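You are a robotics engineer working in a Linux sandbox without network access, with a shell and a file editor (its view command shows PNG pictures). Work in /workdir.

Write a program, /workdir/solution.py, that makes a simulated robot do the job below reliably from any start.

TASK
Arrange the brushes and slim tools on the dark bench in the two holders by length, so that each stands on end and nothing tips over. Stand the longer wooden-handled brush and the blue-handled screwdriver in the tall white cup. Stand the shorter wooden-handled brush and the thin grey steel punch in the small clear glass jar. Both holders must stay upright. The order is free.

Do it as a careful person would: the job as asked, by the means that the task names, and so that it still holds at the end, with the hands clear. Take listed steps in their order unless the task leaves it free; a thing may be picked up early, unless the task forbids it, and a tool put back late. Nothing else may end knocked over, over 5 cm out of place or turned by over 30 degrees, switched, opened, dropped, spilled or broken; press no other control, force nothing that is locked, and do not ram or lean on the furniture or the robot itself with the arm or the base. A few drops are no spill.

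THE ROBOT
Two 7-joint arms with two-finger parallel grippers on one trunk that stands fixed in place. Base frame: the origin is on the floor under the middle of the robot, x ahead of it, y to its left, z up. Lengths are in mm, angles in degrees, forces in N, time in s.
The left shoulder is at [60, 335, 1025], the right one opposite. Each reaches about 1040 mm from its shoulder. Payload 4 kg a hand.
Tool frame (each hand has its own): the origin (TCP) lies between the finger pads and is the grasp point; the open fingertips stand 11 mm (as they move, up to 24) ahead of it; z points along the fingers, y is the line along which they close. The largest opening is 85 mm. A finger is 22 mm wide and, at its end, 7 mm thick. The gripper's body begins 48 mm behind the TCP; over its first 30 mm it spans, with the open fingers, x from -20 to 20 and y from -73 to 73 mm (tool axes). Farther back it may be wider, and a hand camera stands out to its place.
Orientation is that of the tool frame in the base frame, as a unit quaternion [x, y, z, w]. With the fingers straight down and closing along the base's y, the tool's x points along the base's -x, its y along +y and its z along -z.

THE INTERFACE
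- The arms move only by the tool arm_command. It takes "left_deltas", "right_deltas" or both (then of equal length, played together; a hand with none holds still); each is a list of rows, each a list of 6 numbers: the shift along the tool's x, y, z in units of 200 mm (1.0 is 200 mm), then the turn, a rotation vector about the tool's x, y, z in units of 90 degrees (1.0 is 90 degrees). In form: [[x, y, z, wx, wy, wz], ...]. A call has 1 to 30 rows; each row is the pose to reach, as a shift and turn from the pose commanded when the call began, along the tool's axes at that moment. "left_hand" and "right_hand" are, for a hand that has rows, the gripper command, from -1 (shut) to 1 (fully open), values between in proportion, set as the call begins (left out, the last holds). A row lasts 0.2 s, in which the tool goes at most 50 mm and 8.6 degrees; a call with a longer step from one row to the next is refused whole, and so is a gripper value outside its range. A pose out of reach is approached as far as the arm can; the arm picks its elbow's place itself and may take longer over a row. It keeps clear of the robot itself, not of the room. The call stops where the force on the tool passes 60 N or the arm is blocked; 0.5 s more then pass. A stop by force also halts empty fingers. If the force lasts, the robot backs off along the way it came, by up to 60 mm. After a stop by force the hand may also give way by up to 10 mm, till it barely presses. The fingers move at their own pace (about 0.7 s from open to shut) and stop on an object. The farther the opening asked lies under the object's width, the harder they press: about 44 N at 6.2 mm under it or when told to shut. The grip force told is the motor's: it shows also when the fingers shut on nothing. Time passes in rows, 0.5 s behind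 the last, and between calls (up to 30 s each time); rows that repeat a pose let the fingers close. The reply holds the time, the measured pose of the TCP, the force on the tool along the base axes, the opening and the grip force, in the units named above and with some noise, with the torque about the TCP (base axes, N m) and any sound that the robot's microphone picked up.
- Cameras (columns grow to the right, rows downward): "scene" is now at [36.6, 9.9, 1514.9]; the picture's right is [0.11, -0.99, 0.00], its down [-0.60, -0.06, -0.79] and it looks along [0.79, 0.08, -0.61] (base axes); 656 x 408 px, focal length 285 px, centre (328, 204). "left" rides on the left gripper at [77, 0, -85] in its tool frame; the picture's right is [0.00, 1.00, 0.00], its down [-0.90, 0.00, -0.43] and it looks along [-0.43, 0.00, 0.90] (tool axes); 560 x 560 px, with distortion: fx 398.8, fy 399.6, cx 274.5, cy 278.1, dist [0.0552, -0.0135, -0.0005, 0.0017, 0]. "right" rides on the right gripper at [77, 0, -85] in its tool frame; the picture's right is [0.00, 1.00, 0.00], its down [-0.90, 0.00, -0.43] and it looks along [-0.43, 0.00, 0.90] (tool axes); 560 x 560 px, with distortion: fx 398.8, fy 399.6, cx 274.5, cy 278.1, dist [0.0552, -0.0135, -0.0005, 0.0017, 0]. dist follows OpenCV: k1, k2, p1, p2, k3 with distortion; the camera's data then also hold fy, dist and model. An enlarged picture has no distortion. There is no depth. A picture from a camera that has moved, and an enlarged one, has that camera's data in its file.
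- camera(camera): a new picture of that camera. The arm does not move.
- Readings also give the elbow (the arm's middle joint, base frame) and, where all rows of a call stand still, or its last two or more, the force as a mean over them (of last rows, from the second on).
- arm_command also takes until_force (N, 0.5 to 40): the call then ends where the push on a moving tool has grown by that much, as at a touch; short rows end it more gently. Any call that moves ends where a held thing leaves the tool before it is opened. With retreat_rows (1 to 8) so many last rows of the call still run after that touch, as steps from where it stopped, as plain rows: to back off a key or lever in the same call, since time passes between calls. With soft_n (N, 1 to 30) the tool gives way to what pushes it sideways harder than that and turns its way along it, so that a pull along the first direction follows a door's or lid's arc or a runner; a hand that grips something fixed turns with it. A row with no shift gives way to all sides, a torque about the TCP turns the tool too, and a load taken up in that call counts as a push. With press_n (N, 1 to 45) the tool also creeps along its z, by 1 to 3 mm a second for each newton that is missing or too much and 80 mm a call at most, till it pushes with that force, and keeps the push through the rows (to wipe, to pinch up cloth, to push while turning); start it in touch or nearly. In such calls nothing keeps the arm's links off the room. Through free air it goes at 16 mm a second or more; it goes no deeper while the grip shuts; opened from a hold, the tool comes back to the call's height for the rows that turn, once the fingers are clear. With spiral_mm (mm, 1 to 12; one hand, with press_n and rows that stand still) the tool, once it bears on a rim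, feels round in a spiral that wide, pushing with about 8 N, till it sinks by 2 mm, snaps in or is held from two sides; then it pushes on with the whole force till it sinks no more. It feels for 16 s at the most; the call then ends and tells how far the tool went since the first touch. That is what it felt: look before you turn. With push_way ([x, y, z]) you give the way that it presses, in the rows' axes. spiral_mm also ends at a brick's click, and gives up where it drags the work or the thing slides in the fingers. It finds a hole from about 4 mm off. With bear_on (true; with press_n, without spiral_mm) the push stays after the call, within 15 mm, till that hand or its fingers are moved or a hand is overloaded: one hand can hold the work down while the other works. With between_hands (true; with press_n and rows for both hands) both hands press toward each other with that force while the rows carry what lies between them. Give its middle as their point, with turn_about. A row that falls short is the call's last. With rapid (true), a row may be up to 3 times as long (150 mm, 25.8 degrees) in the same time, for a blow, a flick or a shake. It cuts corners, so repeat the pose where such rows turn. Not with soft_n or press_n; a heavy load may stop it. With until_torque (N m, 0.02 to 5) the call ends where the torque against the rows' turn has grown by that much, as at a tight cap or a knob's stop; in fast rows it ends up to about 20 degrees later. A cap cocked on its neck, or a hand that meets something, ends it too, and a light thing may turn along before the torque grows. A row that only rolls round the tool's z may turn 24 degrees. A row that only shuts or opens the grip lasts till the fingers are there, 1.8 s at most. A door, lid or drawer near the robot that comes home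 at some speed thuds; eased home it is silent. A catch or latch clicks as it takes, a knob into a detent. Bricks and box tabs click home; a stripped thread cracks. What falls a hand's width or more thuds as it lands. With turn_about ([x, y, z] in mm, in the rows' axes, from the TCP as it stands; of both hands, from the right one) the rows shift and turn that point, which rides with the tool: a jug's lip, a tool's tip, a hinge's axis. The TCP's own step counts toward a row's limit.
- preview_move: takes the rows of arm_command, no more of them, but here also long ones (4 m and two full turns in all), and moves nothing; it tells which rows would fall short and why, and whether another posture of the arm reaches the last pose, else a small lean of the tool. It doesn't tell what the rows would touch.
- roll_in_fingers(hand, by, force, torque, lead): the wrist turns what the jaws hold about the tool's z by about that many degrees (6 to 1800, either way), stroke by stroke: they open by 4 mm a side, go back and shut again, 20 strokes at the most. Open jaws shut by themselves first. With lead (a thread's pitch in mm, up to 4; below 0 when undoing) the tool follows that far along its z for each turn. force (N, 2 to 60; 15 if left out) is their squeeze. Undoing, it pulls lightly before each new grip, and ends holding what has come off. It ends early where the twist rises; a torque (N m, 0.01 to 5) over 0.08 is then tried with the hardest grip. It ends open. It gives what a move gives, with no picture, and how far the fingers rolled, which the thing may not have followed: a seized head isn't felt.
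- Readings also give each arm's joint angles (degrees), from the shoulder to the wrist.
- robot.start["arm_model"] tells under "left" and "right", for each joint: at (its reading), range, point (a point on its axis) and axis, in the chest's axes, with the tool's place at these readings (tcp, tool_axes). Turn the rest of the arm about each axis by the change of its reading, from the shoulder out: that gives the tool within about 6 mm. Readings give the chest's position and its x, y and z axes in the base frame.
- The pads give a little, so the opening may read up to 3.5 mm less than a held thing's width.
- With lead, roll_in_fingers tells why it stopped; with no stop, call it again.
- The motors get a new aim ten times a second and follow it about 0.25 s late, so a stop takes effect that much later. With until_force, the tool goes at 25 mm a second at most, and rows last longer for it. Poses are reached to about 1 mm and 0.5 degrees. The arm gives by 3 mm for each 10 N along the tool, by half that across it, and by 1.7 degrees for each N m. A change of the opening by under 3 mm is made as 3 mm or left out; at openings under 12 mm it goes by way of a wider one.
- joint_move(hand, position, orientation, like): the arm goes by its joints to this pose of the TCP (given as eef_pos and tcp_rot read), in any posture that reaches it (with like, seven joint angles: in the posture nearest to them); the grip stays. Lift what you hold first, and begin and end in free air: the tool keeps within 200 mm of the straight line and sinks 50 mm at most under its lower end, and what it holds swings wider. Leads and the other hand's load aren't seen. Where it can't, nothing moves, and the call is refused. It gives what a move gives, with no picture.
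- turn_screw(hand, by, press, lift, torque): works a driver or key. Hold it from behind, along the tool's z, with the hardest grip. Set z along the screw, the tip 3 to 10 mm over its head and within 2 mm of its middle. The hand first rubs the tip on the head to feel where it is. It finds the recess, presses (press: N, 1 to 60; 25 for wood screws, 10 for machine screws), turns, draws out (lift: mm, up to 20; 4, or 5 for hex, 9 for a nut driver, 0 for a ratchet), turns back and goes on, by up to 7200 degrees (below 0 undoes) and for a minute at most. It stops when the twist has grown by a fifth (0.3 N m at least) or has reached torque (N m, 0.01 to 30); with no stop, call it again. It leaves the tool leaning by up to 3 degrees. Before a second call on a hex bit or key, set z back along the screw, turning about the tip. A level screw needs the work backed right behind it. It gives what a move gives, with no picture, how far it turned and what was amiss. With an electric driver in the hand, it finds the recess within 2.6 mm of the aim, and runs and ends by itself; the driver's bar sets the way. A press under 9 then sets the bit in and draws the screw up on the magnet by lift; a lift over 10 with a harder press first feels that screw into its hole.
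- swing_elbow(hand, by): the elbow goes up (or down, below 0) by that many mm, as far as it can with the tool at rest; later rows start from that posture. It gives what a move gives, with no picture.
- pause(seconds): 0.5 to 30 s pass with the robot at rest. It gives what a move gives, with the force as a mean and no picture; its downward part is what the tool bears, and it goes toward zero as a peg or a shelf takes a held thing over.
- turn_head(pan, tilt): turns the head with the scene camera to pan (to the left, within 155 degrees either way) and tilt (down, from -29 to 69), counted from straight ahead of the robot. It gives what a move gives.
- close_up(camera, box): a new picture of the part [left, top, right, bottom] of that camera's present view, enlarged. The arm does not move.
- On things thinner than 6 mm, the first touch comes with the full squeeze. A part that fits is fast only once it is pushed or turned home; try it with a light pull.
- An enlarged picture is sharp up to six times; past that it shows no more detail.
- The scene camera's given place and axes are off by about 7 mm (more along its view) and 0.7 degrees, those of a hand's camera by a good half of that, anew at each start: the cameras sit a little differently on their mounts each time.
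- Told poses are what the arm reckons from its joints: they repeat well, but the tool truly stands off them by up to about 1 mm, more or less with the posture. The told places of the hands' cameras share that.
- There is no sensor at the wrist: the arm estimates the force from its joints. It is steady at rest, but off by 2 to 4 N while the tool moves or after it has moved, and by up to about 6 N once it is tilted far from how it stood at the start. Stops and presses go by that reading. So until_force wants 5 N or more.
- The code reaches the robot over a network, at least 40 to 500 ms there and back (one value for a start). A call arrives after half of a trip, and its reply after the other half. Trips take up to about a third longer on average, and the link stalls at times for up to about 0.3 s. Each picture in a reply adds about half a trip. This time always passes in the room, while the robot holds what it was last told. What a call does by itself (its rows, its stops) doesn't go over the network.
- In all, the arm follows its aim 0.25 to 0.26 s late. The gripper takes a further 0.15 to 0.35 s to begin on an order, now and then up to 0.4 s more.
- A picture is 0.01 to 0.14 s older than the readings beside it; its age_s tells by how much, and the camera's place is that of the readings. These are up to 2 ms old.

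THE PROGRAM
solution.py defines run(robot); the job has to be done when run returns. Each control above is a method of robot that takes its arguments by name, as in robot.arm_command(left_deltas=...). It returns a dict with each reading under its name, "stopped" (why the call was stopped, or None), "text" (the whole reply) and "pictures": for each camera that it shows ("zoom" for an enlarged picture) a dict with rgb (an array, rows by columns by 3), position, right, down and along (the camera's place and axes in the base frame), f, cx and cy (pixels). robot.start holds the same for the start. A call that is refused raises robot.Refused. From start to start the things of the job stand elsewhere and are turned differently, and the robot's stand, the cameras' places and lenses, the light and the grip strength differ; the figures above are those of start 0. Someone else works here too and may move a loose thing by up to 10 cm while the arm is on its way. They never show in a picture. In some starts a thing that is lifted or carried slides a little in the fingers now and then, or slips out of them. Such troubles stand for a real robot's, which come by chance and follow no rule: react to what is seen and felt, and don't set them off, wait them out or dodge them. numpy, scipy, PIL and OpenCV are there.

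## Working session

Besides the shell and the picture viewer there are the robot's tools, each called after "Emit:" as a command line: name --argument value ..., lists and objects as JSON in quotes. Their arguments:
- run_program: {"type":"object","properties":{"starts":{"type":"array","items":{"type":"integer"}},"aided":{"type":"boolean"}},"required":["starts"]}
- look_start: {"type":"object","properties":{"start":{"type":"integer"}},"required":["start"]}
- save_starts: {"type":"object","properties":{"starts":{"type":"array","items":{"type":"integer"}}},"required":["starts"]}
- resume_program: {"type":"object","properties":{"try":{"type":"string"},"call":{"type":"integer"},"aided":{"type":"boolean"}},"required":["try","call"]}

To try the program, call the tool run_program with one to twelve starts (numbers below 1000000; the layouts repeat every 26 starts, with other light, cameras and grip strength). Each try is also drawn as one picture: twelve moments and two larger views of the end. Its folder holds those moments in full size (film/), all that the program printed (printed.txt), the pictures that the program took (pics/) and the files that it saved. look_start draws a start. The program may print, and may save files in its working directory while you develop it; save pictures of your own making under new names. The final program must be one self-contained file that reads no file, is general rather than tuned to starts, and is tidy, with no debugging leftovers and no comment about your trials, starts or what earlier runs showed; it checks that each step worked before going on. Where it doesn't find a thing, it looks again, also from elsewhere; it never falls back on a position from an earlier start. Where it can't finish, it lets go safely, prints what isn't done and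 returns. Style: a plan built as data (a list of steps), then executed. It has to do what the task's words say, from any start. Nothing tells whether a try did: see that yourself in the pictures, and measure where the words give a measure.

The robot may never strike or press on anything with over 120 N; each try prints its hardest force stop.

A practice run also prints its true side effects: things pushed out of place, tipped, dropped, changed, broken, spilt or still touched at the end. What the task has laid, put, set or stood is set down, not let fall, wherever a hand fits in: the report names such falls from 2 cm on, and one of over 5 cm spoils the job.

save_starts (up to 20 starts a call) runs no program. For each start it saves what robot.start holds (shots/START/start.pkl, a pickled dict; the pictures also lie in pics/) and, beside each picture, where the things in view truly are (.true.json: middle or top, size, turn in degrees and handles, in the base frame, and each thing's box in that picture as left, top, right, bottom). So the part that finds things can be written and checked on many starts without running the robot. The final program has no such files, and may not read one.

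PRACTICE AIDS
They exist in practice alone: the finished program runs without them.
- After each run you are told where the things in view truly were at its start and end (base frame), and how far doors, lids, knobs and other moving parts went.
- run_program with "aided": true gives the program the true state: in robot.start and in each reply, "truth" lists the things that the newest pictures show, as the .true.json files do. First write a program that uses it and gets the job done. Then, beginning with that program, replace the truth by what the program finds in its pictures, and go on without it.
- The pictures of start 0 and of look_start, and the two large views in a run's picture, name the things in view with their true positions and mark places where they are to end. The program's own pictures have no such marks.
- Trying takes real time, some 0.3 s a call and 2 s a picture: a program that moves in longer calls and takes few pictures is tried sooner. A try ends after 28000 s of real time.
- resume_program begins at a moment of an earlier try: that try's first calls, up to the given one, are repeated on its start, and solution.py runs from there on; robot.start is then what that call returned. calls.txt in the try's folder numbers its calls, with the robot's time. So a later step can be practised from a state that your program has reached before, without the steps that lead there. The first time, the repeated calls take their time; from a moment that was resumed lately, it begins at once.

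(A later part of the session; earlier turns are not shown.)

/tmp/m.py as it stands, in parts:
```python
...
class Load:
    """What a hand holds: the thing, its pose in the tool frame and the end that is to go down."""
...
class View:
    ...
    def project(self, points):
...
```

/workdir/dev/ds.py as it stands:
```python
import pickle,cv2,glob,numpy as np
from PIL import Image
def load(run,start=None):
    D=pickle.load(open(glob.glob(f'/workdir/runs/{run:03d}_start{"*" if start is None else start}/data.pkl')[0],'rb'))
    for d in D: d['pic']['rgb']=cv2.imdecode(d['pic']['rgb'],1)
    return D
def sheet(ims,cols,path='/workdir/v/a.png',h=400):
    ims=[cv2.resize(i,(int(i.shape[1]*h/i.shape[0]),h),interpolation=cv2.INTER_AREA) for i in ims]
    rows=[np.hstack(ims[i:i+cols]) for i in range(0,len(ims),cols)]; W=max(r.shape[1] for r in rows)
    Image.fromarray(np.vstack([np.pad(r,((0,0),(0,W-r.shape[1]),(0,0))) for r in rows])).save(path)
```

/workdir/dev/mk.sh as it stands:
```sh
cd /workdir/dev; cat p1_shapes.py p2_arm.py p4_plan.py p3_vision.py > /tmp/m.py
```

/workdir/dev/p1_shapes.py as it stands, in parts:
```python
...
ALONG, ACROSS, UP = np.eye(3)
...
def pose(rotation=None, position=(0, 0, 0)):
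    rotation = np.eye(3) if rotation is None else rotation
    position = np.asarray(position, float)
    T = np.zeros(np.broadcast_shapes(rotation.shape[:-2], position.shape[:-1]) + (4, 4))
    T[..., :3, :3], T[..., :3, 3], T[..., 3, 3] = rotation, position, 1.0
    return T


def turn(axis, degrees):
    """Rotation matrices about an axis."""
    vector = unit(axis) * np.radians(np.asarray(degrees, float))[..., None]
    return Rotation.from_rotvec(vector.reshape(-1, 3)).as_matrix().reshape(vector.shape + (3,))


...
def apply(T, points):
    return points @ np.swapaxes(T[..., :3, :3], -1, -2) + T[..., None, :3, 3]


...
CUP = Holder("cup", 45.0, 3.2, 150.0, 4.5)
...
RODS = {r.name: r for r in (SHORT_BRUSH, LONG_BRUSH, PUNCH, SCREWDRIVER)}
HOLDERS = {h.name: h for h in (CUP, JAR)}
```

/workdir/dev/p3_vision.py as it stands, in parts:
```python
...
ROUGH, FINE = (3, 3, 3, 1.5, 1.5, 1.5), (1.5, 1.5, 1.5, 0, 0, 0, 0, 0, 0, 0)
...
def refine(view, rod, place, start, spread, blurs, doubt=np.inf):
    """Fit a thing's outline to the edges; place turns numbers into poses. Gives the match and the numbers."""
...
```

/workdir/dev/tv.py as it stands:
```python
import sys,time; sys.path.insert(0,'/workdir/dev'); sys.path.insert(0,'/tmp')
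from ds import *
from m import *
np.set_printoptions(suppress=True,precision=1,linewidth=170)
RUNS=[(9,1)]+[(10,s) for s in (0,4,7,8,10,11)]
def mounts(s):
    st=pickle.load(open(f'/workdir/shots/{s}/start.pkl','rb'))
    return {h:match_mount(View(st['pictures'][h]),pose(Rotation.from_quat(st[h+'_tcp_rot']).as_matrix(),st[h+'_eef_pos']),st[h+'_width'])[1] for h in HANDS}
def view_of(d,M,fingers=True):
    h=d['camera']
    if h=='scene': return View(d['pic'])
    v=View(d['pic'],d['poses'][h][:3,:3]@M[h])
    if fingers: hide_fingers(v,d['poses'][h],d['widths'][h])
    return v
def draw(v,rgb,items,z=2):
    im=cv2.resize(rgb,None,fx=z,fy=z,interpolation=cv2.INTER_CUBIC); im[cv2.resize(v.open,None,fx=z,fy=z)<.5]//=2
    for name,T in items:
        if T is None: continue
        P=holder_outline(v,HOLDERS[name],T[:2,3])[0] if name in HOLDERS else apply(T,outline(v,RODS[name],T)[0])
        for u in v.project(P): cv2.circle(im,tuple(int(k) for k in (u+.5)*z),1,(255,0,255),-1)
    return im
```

View /workdir/v/a.png

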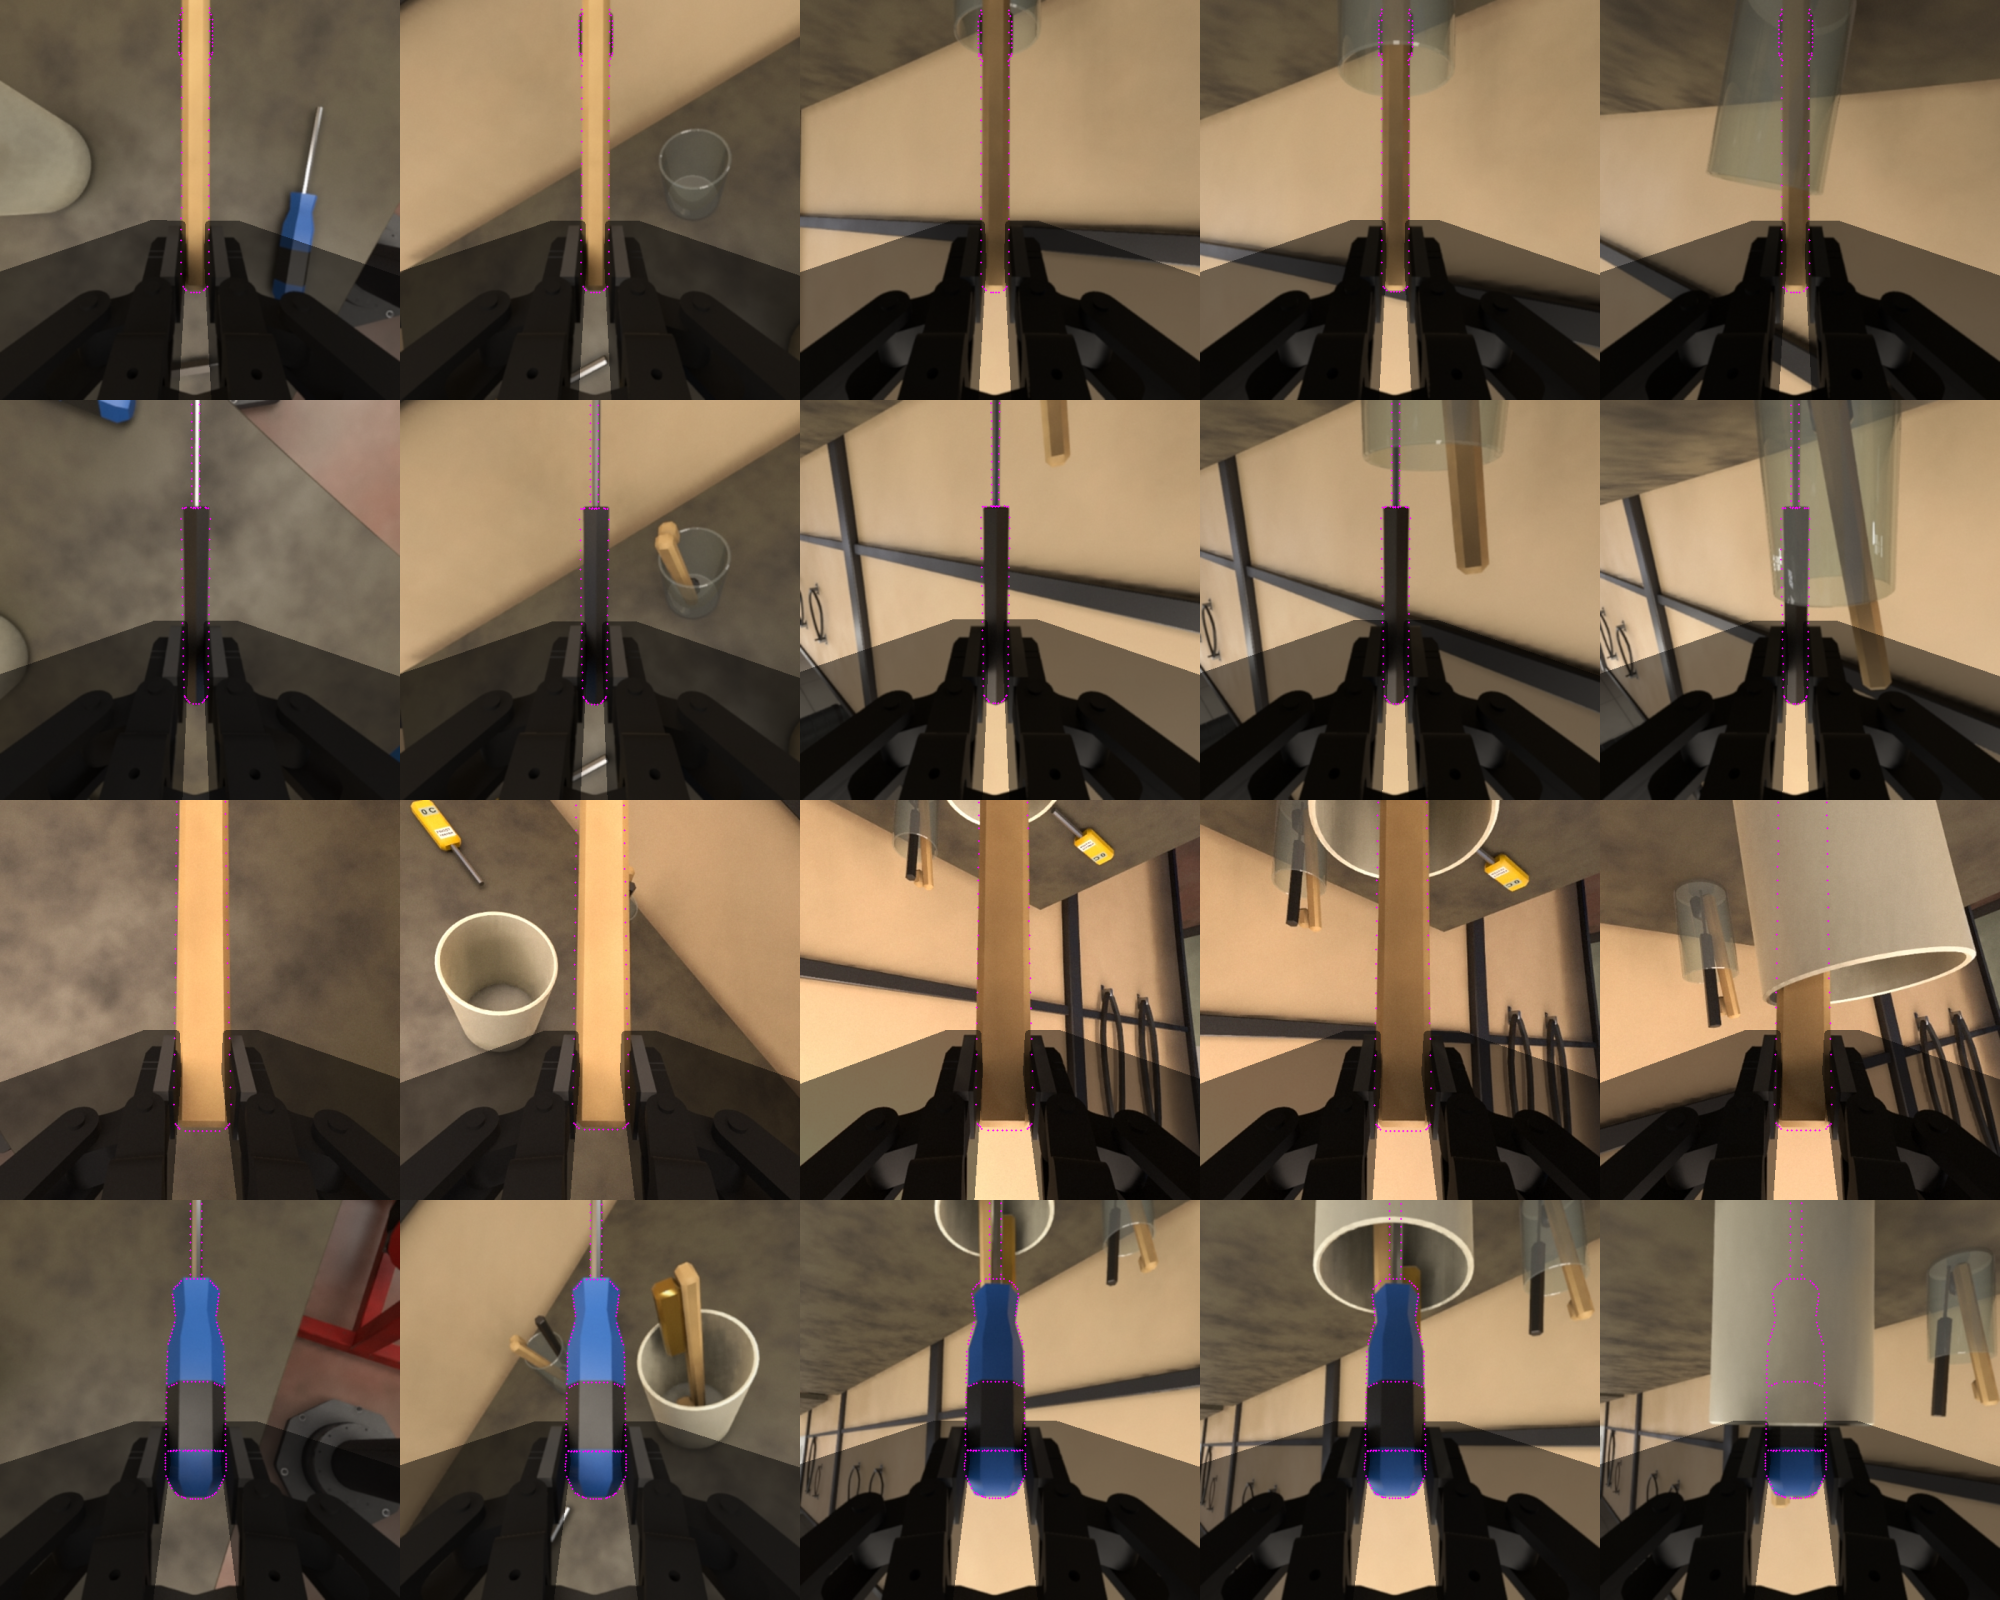

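```bash
cd /workdir && cat >> dev/p3_vision.py <<'E'


def match_held(view, tool, load):
    """The pose in the tool frame of a thing that may have slid between the pads since it was last seen."""
    normal = np.cross(load.grip[:3, 0], ACROSS)

    def place(numbers):
        return tool @ pose(turn(ACROSS, numbers[..., 3]) @ turn(normal, numbers[..., 4]), numbers[..., :3]) @ load.grip

    spread, doubt = np.array([1.5, 0.5, 1.5, 2, 0.4]), np.array([4, 2, 4, 6, 2])
    match, numbers = max((refine(view, load.rod, place, np.array([0, 0, 0, pitch, 0.0]), spread, ROUGH + FINE, doubt)
                          for pitch in (0, -7, 7, -16, 16)), key=lambda fit: fit[0])
    match, numbers = refine(view, load.rod, place, numbers, spread / 2, FINE, doubt)
    return match, np.linalg.inv(tool) @ place(numbers)
E
bash dev/mk.sh; cat > /tmp/t5.py <<'E'
import sys; sys.path.insert(0,'/workdir/dev')
from tv import *
for run,s in RUNS:
    D=load(run,s); M=mounts(s); last=None
    for i,d in enumerate(D):
        if d.get('load') and d['kind'] in ('closed','lifted','holder','approach','hover'):
            n,g,f=d['load']; rod=RODS[n]; t=d['truth'].get(n)
            if not t: continue
            v=view_of(d,M); tool=d['poses'][d['camera']]; t0=time.time()
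            q,G=match_held(v,tool,Load(rod,g,f,0))
            Ti=np.linalg.inv(tool@g)
            tr=apply(Ti,np.array([t['centre']],float))[0]; fit=(Ti@tool@G)[:3,3]
            pitch=np.degrees(np.arcsin((np.linalg.inv(g)@G)[2,0]))
            print(s,i,f"{n:12s} {d['kind']:9s} q{q:.2f} true",tr,'fit',fit,'pitch %.1f'%pitch,'ttilt',t['tilt'], 'mtilt %.1f fit %.1f'%tuple(np.degrees(np.arccos(X[2,2])) for X in (tool@g,tool@G)),'t%.1f'%(time.time()-t0))
E
python3 /tmp/t5.py
```

```text
1 7 short brush  closed    q0.73 true [ 1.1 -0.5  0.1] fit [2.2 0.4 3.1] pitch 1.5 ttilt 1 mtilt 0.2 fit 1.4 t0.2
1 8 short brush  lifted    q0.77 true [ 0.3 -0.7 -0.5] fit [2.  0.2 0.9] pitch 0.0 ttilt 1 mtilt 0.2 fit 0.2 t0.2
1 9 short brush  holder    q0.67 true [ 0.6 -1.6  0.2] fit [2.2 0.5 2.1] pitch 0.8 ttilt 21 mtilt 20.4 fit 20.9 t0.2
1 10 short brush  hover     q0.71 true [0.7 1.9 0.3] fit [ 1.5  0.1 -0.1] pitch 1.0 ttilt 90 mtilt 90.1 fit 89.1 t0.2
1 18 punch        closed    q0.59 true [-0.6 -1.7  0.3] fit [0.4 0.5 0.1] pitch -0.8 ttilt 1 mtilt 0.3 fit 0.5 t0.2
1 19 punch        lifted    q0.68 true [-0.2 -1.4  1.2] fit [0.3 0.4 0. ] pitch 1.4 ttilt 1 mtilt 0.2 fit 1.2 t0.2
1 20 punch        holder    q0.69 true [-0.2 -1.8  2. ] fit [0.2 0.3 1.2] pitch 1.1 ttilt 21 mtilt 20.5 fit 21.2 t0.1
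1 21 punch        hover     q0.68 true [-0.3  1.9  1.7] fit [0.5 0.1 0.5] pitch 1.0 ttilt 90 mtilt 90.2 fit 89.2 t0.1
1 29 long brush   closed    q0.81 true [ 0.6 -0.3 -0.4] fit [ 1.1  0.9 -0.2] pitch -0.2 ttilt 0 mtilt 0.0 fit 0.2 t0.2
1 30 long brush   lifted    q0.78 true [ 0.7 -0.5 -0.8] fit [ 1.1  1.1 -0.8] pitch -0.1 ttilt 0 mtilt 0.1 fit 0.1 t0.2
1 31 long brush   holder    q0.74 true [ 0.2 -0.3 -0.8] fit [ 1.   0.6 -0.3] pitch -0.4 ttilt 20 mtilt 20.4 fit 20.1 t0.2
1 32 long brush   hover     q0.73 true [ 0.7 -0.5 -0.5] fit [ 1.1  0.4 -0.6] pitch -0.3 ttilt 90 mtilt 90.1 fit 90.4 t0.2
1 40 screwdriver  closed    q0.75 true [-0.2  0.1 -0.1] fit [0.1 0.6 0.3] pitch -1.0 ttilt 0 mtilt 0.1 fit 1.1 t0.3
1 41 screwdriver  lifted    q0.78 true [0.2 0.1 0.2] fit [0.3 0.7 0.4] pitch -1.1 ttilt 0 mtilt 0.2 fit 1.2 t0.3
1 42 screwdriver  holder    q0.77 true [0.1 0.  0.2] fit [0.4 1.2 0.5] pitch -0.9 ttilt 33 mtilt 33.1 fit 32.4 t0.3
1 43 screwdriver  hover     q0.73 true [-0.4  0.3  0.4] fit [0.3 0.5 0. ] pitch -1.2 ttilt 90 mtilt 90.0 fit 91.2 t0.3
0 7 short brush  closed    q0.66 true [-0.  -0.2 -0.2] fit [1.1 0.  3.4] pitch 2.4 ttilt 0 mtilt 0.3 fit 2.1 t0.2
0 9 short brush  lifted    q0.74 true [-0.2 -0.3 -0.9] fit [ 1.  -0.1  1.2] pitch 0.4 ttilt 0 mtilt 0.3 fit 0.2 t0.2
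0 10 short brush  holder    q0.79 true [-0.4 -0.8 -0.1] fit [ 1.3 -0.1  1.1] pitch -0.9 ttilt 26 mtilt 25.7 fit 25.0 t0.2
0 11 short brush  approach  q0.76 true [0.5 0.7 0.3] fit [ 2.6 -0.3 -1.4] pitch -0.4 ttilt 90 mtilt 90.1 fit 90.5 t0.2
0 12 short brush  hover     q0.80 true [ 0.8 -0.  -0.1] fit [ 2.3 -0.4 -1.2] pitch -1.2 ttilt 90 mtilt 90.0 fit 91.1 t0.2
0 21 punch        closed    q0.47 true [ 0.3 -0.1  0.8] fit [0.6 1.2 4.5] pitch 3.2 ttilt 33 mtilt 0.2 fit 3.1 t0.2
0 23 punch        lifted    q0.50 true [0.6 0.  0.7] fit [ 0.4  0.4 -2.4] pitch -3.0 ttilt 32 mtilt 0.3 fit 2.7 t0.2
0 24 punch        holder    q0.56 true [-0.7 -0.6  0.8] fit [ 0.7 -0.6 -7.6] pitch -7.9 ttilt 60 mtilt 39.8 fit 32.9 t0.2
0 25 punch        approach  q0.55 true [-0.4  0.1  1.1] fit [-0.2  0.2 -5.7] pitch -6.2 ttilt 90 mtilt 90.0 fit 96.2 t0.1
0 26 punch        hover     q0.57 true [0.1 0.1 1.6] fit [-0.1 -0.1 -5.5] pitch -6.1 ttilt 90 mtilt 89.9 fit 96.0 t0.2
0 35 long brush   closed    q0.82 true [-0.3 -0.3  0. ] fit [-1.5  0.5 -0.1] pitch 0.3 ttilt 0 mtilt 0.1 fit 0.4 t0.2
0 37 long brush   lifted    q0.80 true [ 0.1  0.1 -0.3] fit [-1.1  1.  -0.4] pitch 0.2 ttilt 0 mtilt 0.2 fit 0.4 t0.2
0 38 long brush   holder    q0.77 true [-0.2  0.2  1.4] fit [-1.3  1.5  1.3] pitch 0.3 ttilt 20 mtilt 20.4 fit 20.2 t0.2
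0 39 long brush   approach  q0.70 true [-0.5 -0.2 -0.1] fit [-3.6  0.2  0.3] pitch 0.1 ttilt 90 mtilt 89.9 fit 90.0 t0.2
0 40 long brush   hover     q0.71 true [0.2 0.6 0.6] fit [-0.9  0.8  0. ] pitch 0.0 ttilt 90 mtilt 89.9 fit 89.9 t0.2
0 49 screwdriver  closed    q0.78 true [ 0.1 -0.1 -0.6] fit [ 1.  -0.4  0.2] pitch -0.4 ttilt 0 mtilt 0.0 fit 0.4 t0.3
0 51 screwdriver  lifted    q0.78 true [ 0.5  0.3 -0.3] fit [ 0.6 -0.3  0. ] pitch -0.3 ttilt 0 mtilt 0.1 fit 0.4 t0.3
0 52 screwdriver  holder    q0.80 true [ 0.5 -0.   0.1] fit [0.8 0.1 0.7] pitch -0.2 ttilt 21 mtilt 20.5 fit 20.4 t0.3
0 53 screwdriver  approach  q0.73 true [ 0.2  0.  -4.7] fit [ 0.2 -0.6 -5.3] pitch -4.2 ttilt 94 mtilt 90.1 fit 94.3 t0.3
0 54 screwdriver  hover     q0.73 true [-0.  -0.7 -4.6] fit [ 0.2 -0.6 -5.1] pitch -4.4 ttilt 94 mtilt 90.1 fit 94.5 t0.3
4 7 short brush  closed    q0.74 true [-0.2  0.3  0.1] fit [0.1 0.  0.6] pitch -0.5 ttilt 0 mtilt 0.1 fit 0.5 t0.2
4 9 short brush  lifted    q0.76 true [-0.3 -0.  -0.4] fit [-0.2 -0.2  0.5] pitch -0.6 ttilt 0 mtilt 0.1 fit 0.6 t0.1
4 10 short brush  holder    q0.75 true [ 0.3  0.3 -0. ] fit [ 0.3  0.2 -0. ] pitch -0.4 ttilt 20 mtilt 20.4 fit 20.2 t0.1
4 11 short brush  approach  q0.76 true [0.  0.3 0.6] fit [ 2.4  0.1 -1.7] pitch -1.3 ttilt 90 mtilt 90.0 fit 91.3 t0.1
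4 12 short brush  hover     q0.77 true [-0.6 -0.4  0. ] fit [ 2.1  0.1 -2. ] pitch -0.9 ttilt 90 mtilt 90.0 fit 90.9 t0.2
7 7 short brush  closed    q0.86 true [-1.  -0.6 -0.1] fit [-1.2  0.2  1.6] pitch 0.5 ttilt 0 mtilt 0.3 fit 0.8 t0.2
7 9 short brush  lifted    q0.84 true [-1.  -0.1  0.3] fit [-1.   0.4  1.3] pitch 0.0 ttilt 1 mtilt 0.3 fit 0.3 t0.1
7 10 short brush  holder    q0.83 true [ 0.1 -0.8  0.5] fit [-1.   0.1  1.4] pitch -0.0 ttilt 49 mtilt 49.2 fit 49.1 t0.1
7 11 short brush  approach  q0.73 true [-0.2  0.   1.3] fit [-0.7  0.3  1.2] pitch -0.4 ttilt 90 mtilt 90.2 fit 89.8 t0.1
7 12 short brush  hover     q0.72 true [-0.5  0.5  1.1] fit [-1.1  0.3  1.1] pitch -0.1 ttilt 90 mtilt 90.0 fit 89.9 t0.1
7 21 punch        closed    q0.57 true [-0.3 -0.4 -0.1] fit [ 1.2 -0.6 -1. ] pitch -2.0 ttilt 0 mtilt 0.0 fit 2.0 t0.3
7 23 punch        lifted    q0.65 true [ 0.1 -0.4  0.3] fit [ 0.3 -0.3  0.6] pitch 0.3 ttilt 0 mtilt 0.1 fit 0.2 t0.2
7 24 punch        holder    q0.67 true [-0.1  0.7 -2.1] fit [ 0.1 -0.2 -1.9] pitch -1.0 ttilt 18 mtilt 20.3 fit 19.8 t0.1
7 25 punch        approach  q0.60 true [-0.1 -0.6 -1.9] fit [ 0.7  0.1 -3. ] pitch -1.4 ttilt 93 mtilt 90.0 fit 91.4 t0.1
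7 26 punch        hover     q0.62 true [-0.6 -0.1 -1.8] fit [ 0.8 -0.  -3. ] pitch -1.3 ttilt 93 mtilt 90.0 fit 91.3 t0.1
7 35 long brush   closed    q0.79 true [-0.2 -0.1  0.2] fit [-2.3  0.1  2.8] pitch -1.5 ttilt 0 mtilt 0.3 fit 1.5 t0.2
7 37 long brush   lifted    q0.78 true [-0.2  0.5 -0.5] fit [-1.9  0.   2.6] pitch -1.6 ttilt 0 mtilt 0.2 fit 1.7 t0.2
7 44 long brush   closed    q0.80 true [-0.2 -0.3  0. ] fit [-1.9 -0.5  1.9] pitch -1.2 ttilt 0 mtilt 0.2 fit 1.0 t0.3
7 46 long brush   lifted    q0.78 true [-0.5  0.7  0.4] fit [-1.7 -0.   2.5] pitch -1.2 ttilt 0 mtilt 0.1 fit 1.1 t0.2
7 47 long brush   holder    q0.76 true [0.  1.  0.7] fit [-2.  -0.   1.6] pitch -0.4 ttilt 20 mtilt 20.3 fit 20.6 t0.1
7 48 long brush   approach  q0.73 true [-1.7 -1.1  1.7] fit [-2.2 -0.5  1.5] pitch -0.9 ttilt 90 mtilt 90.2 fit 89.3 t0.1
7 49 long brush   hover     q0.73 true [-1.6 -1.3  1.7] fit [-1.8 -0.1  1.2] pitch -1.0 ttilt 90 mtilt 90.2 fit 89.2 t0.2
7 58 screwdriver  closed    q0.75 true [ 0.2 -0.4 -0.4] fit [ 0.5 -0.2  0.4] pitch -0.7 ttilt 0 mtilt 0.0 fit 0.7 t0.3
7 60 screwdriver  lifted    q0.78 true [ 0.6 -0.4 -0.2] fit [ 0.7 -0.5  0. ] pitch -0.8 ttilt 0 mtilt 0.0 fit 0.8 t0.3
7 61 screwdriver  holder    q0.80 true [-0.1 -0.4 -0.9] fit [ 0.7 -0.3  0.8] pitch -0.3 ttilt 33 mtilt 32.9 fit 32.6 t0.3
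7 62 screwdriver  approach  q0.76 true [-0.   0.2 -0.4] fit [ 0.6 -0.1 -0. ] pitch -1.1 ttilt 90 mtilt 90.1 fit 91.2 t0.3
7 63 screwdriver  hover     q0.76 true [-0.3 -0.3 -0.3] fit [ 0.  -0.2 -0.2] pitch -1.1 ttilt 90 mtilt 90.1 fit 91.2 t0.3
8 7 short brush  closed    q0.82 true [-0.   1.   0.2] fit [-0.8  0.4  1.5] pitch -1.0 ttilt 0 mtilt 0.1 fit 1.0 t0.1
8 9 short brush  lifted    q0.80 true [-0.3  0.3 -0.1] fit [-0.8  0.1  1.1] pitch -0.9 ttilt 0 mtilt 0.2 fit 1.0 t0.1
8 10 short brush  holder    q0.82 true [-0.4  0.2  0.3] fit [-0.6 -0.1  0.4] pitch -1.3 ttilt 33 mtilt 33.1 fit 34.2 t0.1
8 11 short brush  approach  q0.67 true [ 0.3 -0.6 -0.4] fit [-1.7  0.  -2. ] pitch 0.4 ttilt 90 mtilt 90.0 fit 90.4 t0.1
8 12 short brush  hover     q0.69 true [ 1.4 -0.   0.4] fit [-1.6  0.1 -1.9] pitch 1.0 ttilt 90 mtilt 90.0 fit 90.9 t0.1
8 21 punch        closed    q0.57 true [-0.1 -0.2 -0.3] fit [-0.7  0.2 -1.9] pitch -2.9 ttilt 0 mtilt 0.2 fit 3.0 t0.1
8 23 punch        lifted    q0.64 true [-0.4  0.6 -0.4] fit [-1.4  0.2 -0.3] pitch -1.0 ttilt 0 mtilt 0.2 fit 0.9 t0.1
8 28 punch        closed    q0.67 true [ 0.2 -0.1 -0.2] fit [1.3 0.9 0.9] pitch 1.0 ttilt 30 mtilt 0.0 fit 1.0 t0.2
8 30 punch        lifted    q0.50 true [-0.1  0.1  0.2] fit [  1.1  -0.1 -11.2] pitch -10.5 ttilt 30 mtilt 0.2 fit 10.7 t0.1
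8 31 punch        holder    q0.55 true [ 0.9 -1.4  0.6] fit [ 1.2 -0.5 -6.7] pitch -5.8 ttilt 59 mtilt 40.0 fit 35.0 t0.2
8 32 punch        approach  q0.52 true [ 0.7  1.1 -0.8] fit [  1.3  -0.  -10.2] pitch -8.5 ttilt 90 mtilt 90.0 fit 98.5 t0.2
8 33 punch        hover     q0.56 true [-0.2  1.  -0. ] fit [ 1.2  0.  -7.5] pitch -6.0 ttilt 90 mtilt 90.0 fit 96.0 t0.1
8 42 long brush   closed    q0.86 true [-0.2  0.2 -0.2] fit [-1.2 -0.4  0.9] pitch -0.2 ttilt 0 mtilt 0.3 fit 0.5 t0.1
8 44 long brush   lifted    q0.86 true [ 0.2 -0.2 -0.2] fit [-1.1 -0.7  1.1] pitch -0.9 ttilt 0 mtilt 0.1 fit 0.9 t0.2
8 45 long brush   holder    q0.83 true [-0.2 -0.3  0. ] fit [-0.8 -0.4 -1.1] pitch 1.0 ttilt 49 mtilt 49.0 fit 49.9 t0.1
8 46 long brush   approach  q0.82 true [ 0.2 -0.7 -1.3] fit [-0.4 -0.4 -1.1] pitch 1.4 ttilt 90 mtilt 90.0 fit 91.4 t0.1
8 47 long brush   hover     q0.80 true [ 0.8 -0.6 -1. ] fit [-0.5 -0.2 -1.2] pitch 0.9 ttilt 90 mtilt 90.0 fit 90.9 t0.1
8 56 screwdriver  closed    q0.79 true [ 0.   0.5 -0.5] fit [ 0.1  1.6 -0.4] pitch -1.3 ttilt 0 mtilt 0.3 fit 1.2 t0.3
8 58 screwdriver  lifted    q0.78 true [ 0.1  0.4 -0.8] fit [ 0.2  1.3 -0.9] pitch -1.1 ttilt 0 mtilt 0.3 fit 1.1 t0.3
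8 59 screwdriver  holder    q0.77 true [0.1 1.3 0.3] fit [ 0.2  2.  -0.6] pitch -0.9 ttilt 21 mtilt 20.4 fit 19.9 t0.3
8 60 screwdriver  approach  q0.73 true [-1.1  1.9 -1.6] fit [ 0.5  1.3 -1. ] pitch -1.1 ttilt 90 mtilt 90.0 fit 91.0 t0.2
8 61 screwdriver  hover     q0.73 true [-1.   1.5 -1.2] fit [ 0.2  1.5 -1.1] pitch -1.0 ttilt 90 mtilt 90.1 fit 91.1 t0.2
10 7 short brush  closed    q0.78 true [ 0.   0.1 -0. ] fit [ 0.2 -0.3  1.1] pitch 0.6 ttilt 0 mtilt 0.2 fit 0.6 t0.2
10 9 short brush  lifted    q0.75 true [-0.2 -0.   0.1] fit [ 0.1 -0.3  1.1] pitch 0.5 ttilt 0 mtilt 0.2 fit 0.5 t0.2
10 10 short brush  holder    q0.76 true [-1.2  0.  -0.8] fit [-0.1 -0.4  1. ] pitch 0.3 ttilt 21 mtilt 20.6 fit 20.8 t0.1
10 11 short brush  approach  q0.79 true [-0.2 -0.4  0.7] fit [-0.1 -0.6  1. ] pitch 0.6 ttilt 90 mtilt 90.1 fit 89.5 t0.1
10 12 short brush  hover     q0.79 true [-0.6 -1.   0.5] fit [ 0.1 -0.8  0.8] pitch 0.5 ttilt 90 mtilt 90.1 fit 89.6 t0.1
10 21 punch        closed    q0.65 true [ 1.2  1.  -7.3] fit [ 1.  -0.3 -6. ] pitch -3.5 ttilt 0 mtilt 0.8 fit 4.1 t0.1
10 29 punch        closed    q0.49 true [-0.7 -0.2  0.4] fit [0.  0.4 3.6] pitch 2.2 ttilt 32 mtilt 0.3 fit 2.0 t0.1
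10 31 punch        lifted    q0.49 true [0.2 0.3 0.7] fit [ 0.4 -1.  -3.4] pitch -4.4 ttilt 31 mtilt 0.3 fit 4.2 t0.1
10 32 punch        holder    q0.53 true [-1.5  0.5  0.2] fit [-0.  -0.7 -7. ] pitch -8.2 ttilt 60 mtilt 40.0 fit 32.8 t0.1
10 33 punch        approach  q0.60 true [-0.4 -1.4  0.5] fit [-0.4 -0.9 -7.3] pitch -8.3 ttilt 90 mtilt 90.1 fit 98.4 t0.1
10 34 punch        hover     q0.60 true [-0.9 -1.2  0.2] fit [-0.1 -1.  -6.1] pitch -7.1 ttilt 90 mtilt 90.1 fit 97.1 t0.1
10 43 long brush   closed    q0.64 true [-0.5  0.2 -0.3] fit [0.2 1.1 1. ] pitch -0.1 ttilt 0 mtilt 0.1 fit 0.1 t0.2
10 45 long brush   lifted    q0.61 true [-0.4  0.6 -0.4] fit [0.6 1.1 1. ] pitch 0.2 ttilt 0 mtilt 0.1 fit 0.2 t0.2
10 46 long brush   holder    q0.58 true [-0.4 -0.2 -1. ] fit [0.1 1.3 0.4] pitch -0.1 ttilt 26 mtilt 25.6 fit 25.5 t0.2
10 47 long brush   approach  q0.57 true [-1.3  0.2 -0.6] fit [ 2.   0.8 -0.5] pitch -0.5 ttilt 90 mtilt 90.1 fit 90.5 t0.1
10 48 long brush   hover     q0.56 true [-1.4  0.1 -0. ] fit [1.  0.7 0.1] pitch 1.2 ttilt 90 mtilt 90.1 fit 89.0 t0.1
10 57 screwdriver  closed    q0.77 true [ 0.3  0.1 -0.7] fit [ 1.1 -0.   0.9] pitch -0.1 ttilt 0 mtilt 0.1 fit 0.1 t0.3
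10 59 screwdriver  lifted    q0.78 true [ 0.6  0.2 -0.6] fit [ 1.3 -0.3  0.6] pitch -0.1 ttilt 0 mtilt 0.1 fit 0.1 t0.4
10 60 screwdriver  holder    q0.78 true [ 0.   1.1 -0.9] fit [1.1 0.1 1.1] pitch -0.1 ttilt 40 mtilt 40.0 fit 40.0 t0.3
10 61 screwdriver  approach  q0.76 true [ 1.9 -0.8 -0.2] fit [ 2.  -0.5  0.9] pitch -0.1 ttilt 90 mtilt 90.1 fit 90.2 t0.3
10 62 screwdriver  hover     q0.76 true [ 0.9 -0.7  0.1] fit [ 1.4 -0.5  0.7] pitch -0.1 ttilt 90 mtilt 90.1 fit 90.2 t0.3
11 7 short brush  closed    q0.75 true [ 0.2  0.1 -0.6] fit [ 0.2 -0.3  0.1] pitch -0.1 ttilt 0 mtilt 0.2 fit 0.0 t0.1
11 9 short brush  lifted    q0.76 true [ 0.6 -0.2 -2.4] fit [ 0.5 -0.1 -2.6] pitch -2.0 ttilt 2 mtilt 0.0 fit 2.0 t0.1
11 10 short brush  holder    q0.72 true [ 0.4  0.4 -2.3] fit [ 0.5  0.2 -2. ] pitch -2.1 ttilt 19 mtilt 20.4 fit 19.3 t0.1
11 11 short brush  approach  q0.74 true [ 1.   0.2 -2.5] fit [ 0.8 -0.1 -1.9] pitch -2.3 ttilt 93 mtilt 90.1 fit 92.4 t0.1
11 12 short brush  hover     q0.74 true [ 0.5  0.1 -1.9] fit [ 0.4  0.1 -2.1] pitch -1.9 ttilt 92 mtilt 90.2 fit 92.1 t0.1
11 21 punch        closed    q0.54 true [-0.3 -0.2 -0. ] fit [-1.1 -0.1 -0.1] pitch -0.8 ttilt 0 mtilt 0.1 fit 0.7 t0.1
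11 23 punch        lifted    q0.68 true [-0.2 -0.5 -0.3] fit [-0.5  0.1 -1.1] pitch -1.9 ttilt 0 mtilt 0.1 fit 1.8 t0.1
```

```bash
cd /workdir && cat > /tmp/t6.py <<'E'
import sys; sys.path.insert(0,'/workdir/dev')
from tv import *
for run,s in RUNS:
    D=load(run,s); M=mounts(s); last=None
    print(s,[(d['load'][0][:5],d['widths'][d['camera']]) for d in D if d['kind']=='lifted'])
    for i,d in enumerate(D):
        if d.get('load') and d['kind'] in ('lifted','holder','approach','hover') and d['load'][0] in ('punch',):
            n,g,f=d['load']; rod=RODS[n]; t=d['truth'].get(n)
            if not t: continue
            v=view_of(d,M); tool=d['poses'][d['camera']]; t0=time.time()
            out=[]
            for roll in (0,30):
                g2=g@pose(turn(ALONG,roll))
                q,G=match_held(v,tool,Load(rod,g2,f,0))
                Ti=np.linalg.inv(tool@g)
                tr=apply(Ti,np.array([t['centre']],float))[0]; fit=(Ti@tool@G)[:3,3]
                pitch=np.degrees(np.arcsin((np.linalg.inv(g)@G)[2,0]))
                out.append(f"q{q:.2f} {fit} p{pitch:.1f}")
            print('  ',s,i,f"{d['kind']:9s} w{d['widths'][d['camera']]} true",tr,out)
E
python3 /tmp/t6.py
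```

```text
1 [('short', 12.0), ('punch', 12.0), ('long ', 22.0), ('screw', 27.9)]
   1 19 lifted    w12.0 true [-0.2 -1.4  1.2] ['q0.68 [0.3 0.4 0. ] p1.4', 'q0.45 [0.3 1.2 0.1] p1.5']
   1 20 holder    w12.0 true [-0.2 -1.8  2. ] ['q0.69 [0.2 0.3 1.2] p1.1', 'q0.46 [0.2 0.8 1.5] p1.4']
   1 21 hover     w12.0 true [-0.3  1.9  1.7] ['q0.68 [0.5 0.1 0.5] p1.0', 'q0.55 [ 0.8 -0.2  0.8] p0.5']
0 [('short', 12.1), ('punch', 10.3), ('long ', 22.0), ('screw', 27.9)]
   0 23 lifted    w10.3 true [0.6 0.  0.7] ['q0.50 [ 0.4  0.4 -2.4] p-3.0', 'q0.65 [ 0.3 -0.1 -1.3] p-1.4']
   0 24 holder    w10.3 true [-0.7 -0.6  0.8] ['q0.56 [ 0.7 -0.6 -7.6] p-7.9', 'q0.80 [ 0.6 -0.8 -0.8] p-0.9']
   0 25 approach  w10.3 true [-0.4  0.1  1.1] ['q0.55 [-0.2  0.2 -5.7] p-6.2', 'q0.84 [-0.3 -0.2 -4.2] p-4.4']
   0 26 hover     w10.3 true [0.1 0.1 1.6] ['q0.57 [-0.1 -0.1 -5.5] p-6.1', 'q0.84 [-0.2 -0.5 -3.6] p-4.0']
4 [('short', 12.0)]
7 [('short', 15.9), ('punch', 12.0), ('long ', 22.0), ('long ', 22.0), ('screw', 28.1)]
   7 23 lifted    w12.0 true [ 0.1 -0.4  0.3] ['q0.65 [ 0.3 -0.3  0.6] p0.3', 'q0.41 [0.2 0.5 0.5] p0.9']
   7 24 holder    w12.0 true [-0.1  0.7 -2.1] ['q0.67 [ 0.1 -0.2 -1.9] p-1.0', 'q0.52 [ 0.2 -0.6 -1.8] p-1.4']
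   7 25 approach  w12.0 true [-0.1 -0.6 -1.9] ['q0.60 [ 0.7  0.1 -3. ] p-1.4', 'q0.50 [ 0.7  0.9 -3. ] p-1.1']
   7 26 hover     w12.0 true [-0.6 -0.1 -1.8] ['q0.62 [ 0.8 -0.  -3. ] p-1.3', 'q0.48 [ 0.9  0.7 -3. ] p-1.5']
8 [('short', 15.8), ('punch', 11.9), ('punch', 10.6), ('long ', 22.1), ('screw', 28.1)]
   8 23 lifted    w11.9 true [-0.4  0.6 -0.4] ['q0.64 [-1.4  0.2 -0.3] p-1.0', 'q0.40 [-0.   1.4 -6.7] p6.0']
   8 30 lifted    w10.6 true [-0.1  0.1  0.2] ['q0.50 [  1.1  -0.1 -11.2] p-10.5', 'q0.78 [ 1.4 -0.1 -2.9] p-1.9']
   8 31 holder    w10.6 true [ 0.9 -1.4  0.6] ['q0.55 [ 1.2 -0.5 -6.7] p-5.8', 'q0.80 [ 1.3 -0.2 -1.5] p-0.9']
   8 32 approach  w10.6 true [ 0.7  1.1 -0.8] ['q0.52 [  1.3  -0.  -10.2] p-8.5', 'q0.72 [ 1.5  0.2 -0.5] p0.8']
   8 33 hover     w10.6 true [-0.2  1.  -0. ] ['q0.56 [ 1.2  0.  -7.5] p-6.0', 'q0.71 [ 1.4  0.3 -1. ] p-0.1']
10 [('short', 11.9), ('punch', 10.4), ('long ', 22.0), ('screw', 28.1)]
   10 31 lifted    w10.4 true [0.2 0.3 0.7] ['q0.49 [ 0.4 -1.  -3.4] p-4.4', 'q0.70 [ 0.4 -0.5  1.1] p-0.2']
   10 32 holder    w10.4 true [-1.5  0.5  0.2] ['q0.53 [-0.  -0.7 -7. ] p-8.2', 'q0.75 [-0.1 -0.4 -1.5] p-2.3']
   10 33 approach  w10.4 true [-0.4 -1.4  0.5] ['q0.60 [-0.4 -0.9 -7.3] p-8.3', 'q0.81 [-0.5 -0.5  1.2] p0.4']
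   10 34 hover     w10.4 true [-0.9 -1.2  0.2] ['q0.60 [-0.1 -1.  -6.1] p-7.1', 'q0.81 [-0.2 -0.7 -1.3] p-1.8']
11 [('short', 12.0), ('punch', 12.0)]
   11 23 lifted    w12.0 true [-0.2 -0.5 -0.3] ['q0.68 [-0.5  0.1 -1.1] p-1.9', 'q0.46 [-0.6  0.3 -0. ] p-0.0']
```

```bash
cd /workdir && cat > /tmp/s3.py <<'E'
import sys; sys.path.insert(0,'/workdir/dev')
from tv import *
ims=[]
for run,s in RUNS:
    D=load(run,s); M=mounts(s)
    for i,d in enumerate(D):
        if d['kind']=='holder' and not d.get('load') and d['name'] in d['inside'].values():
            v=view_of(d,M); h=HOLDERS[d['name']]; c=np.array([*d['truth'][d['name']]['centre'][:2],h.top])
            u=v.project(c).astype(int); r=140 if h is CUP else 90
            im=np.pad(d['pic']['rgb'],((r,r),(r,r),(0,0)))[u[1]:u[1]+2*r,u[0]:u[0]+2*r]
            im=cv2.resize(im,(280,280)); cv2.putText(im,f'{s}/{i}',(5,18),0,.6,(255,255,0),2); ims.append(im)
print(len(ims))
sheet(ims,6,'/workdir/v/a.png',280)
E
python3 /tmp/s3.py
```

```text
23
```

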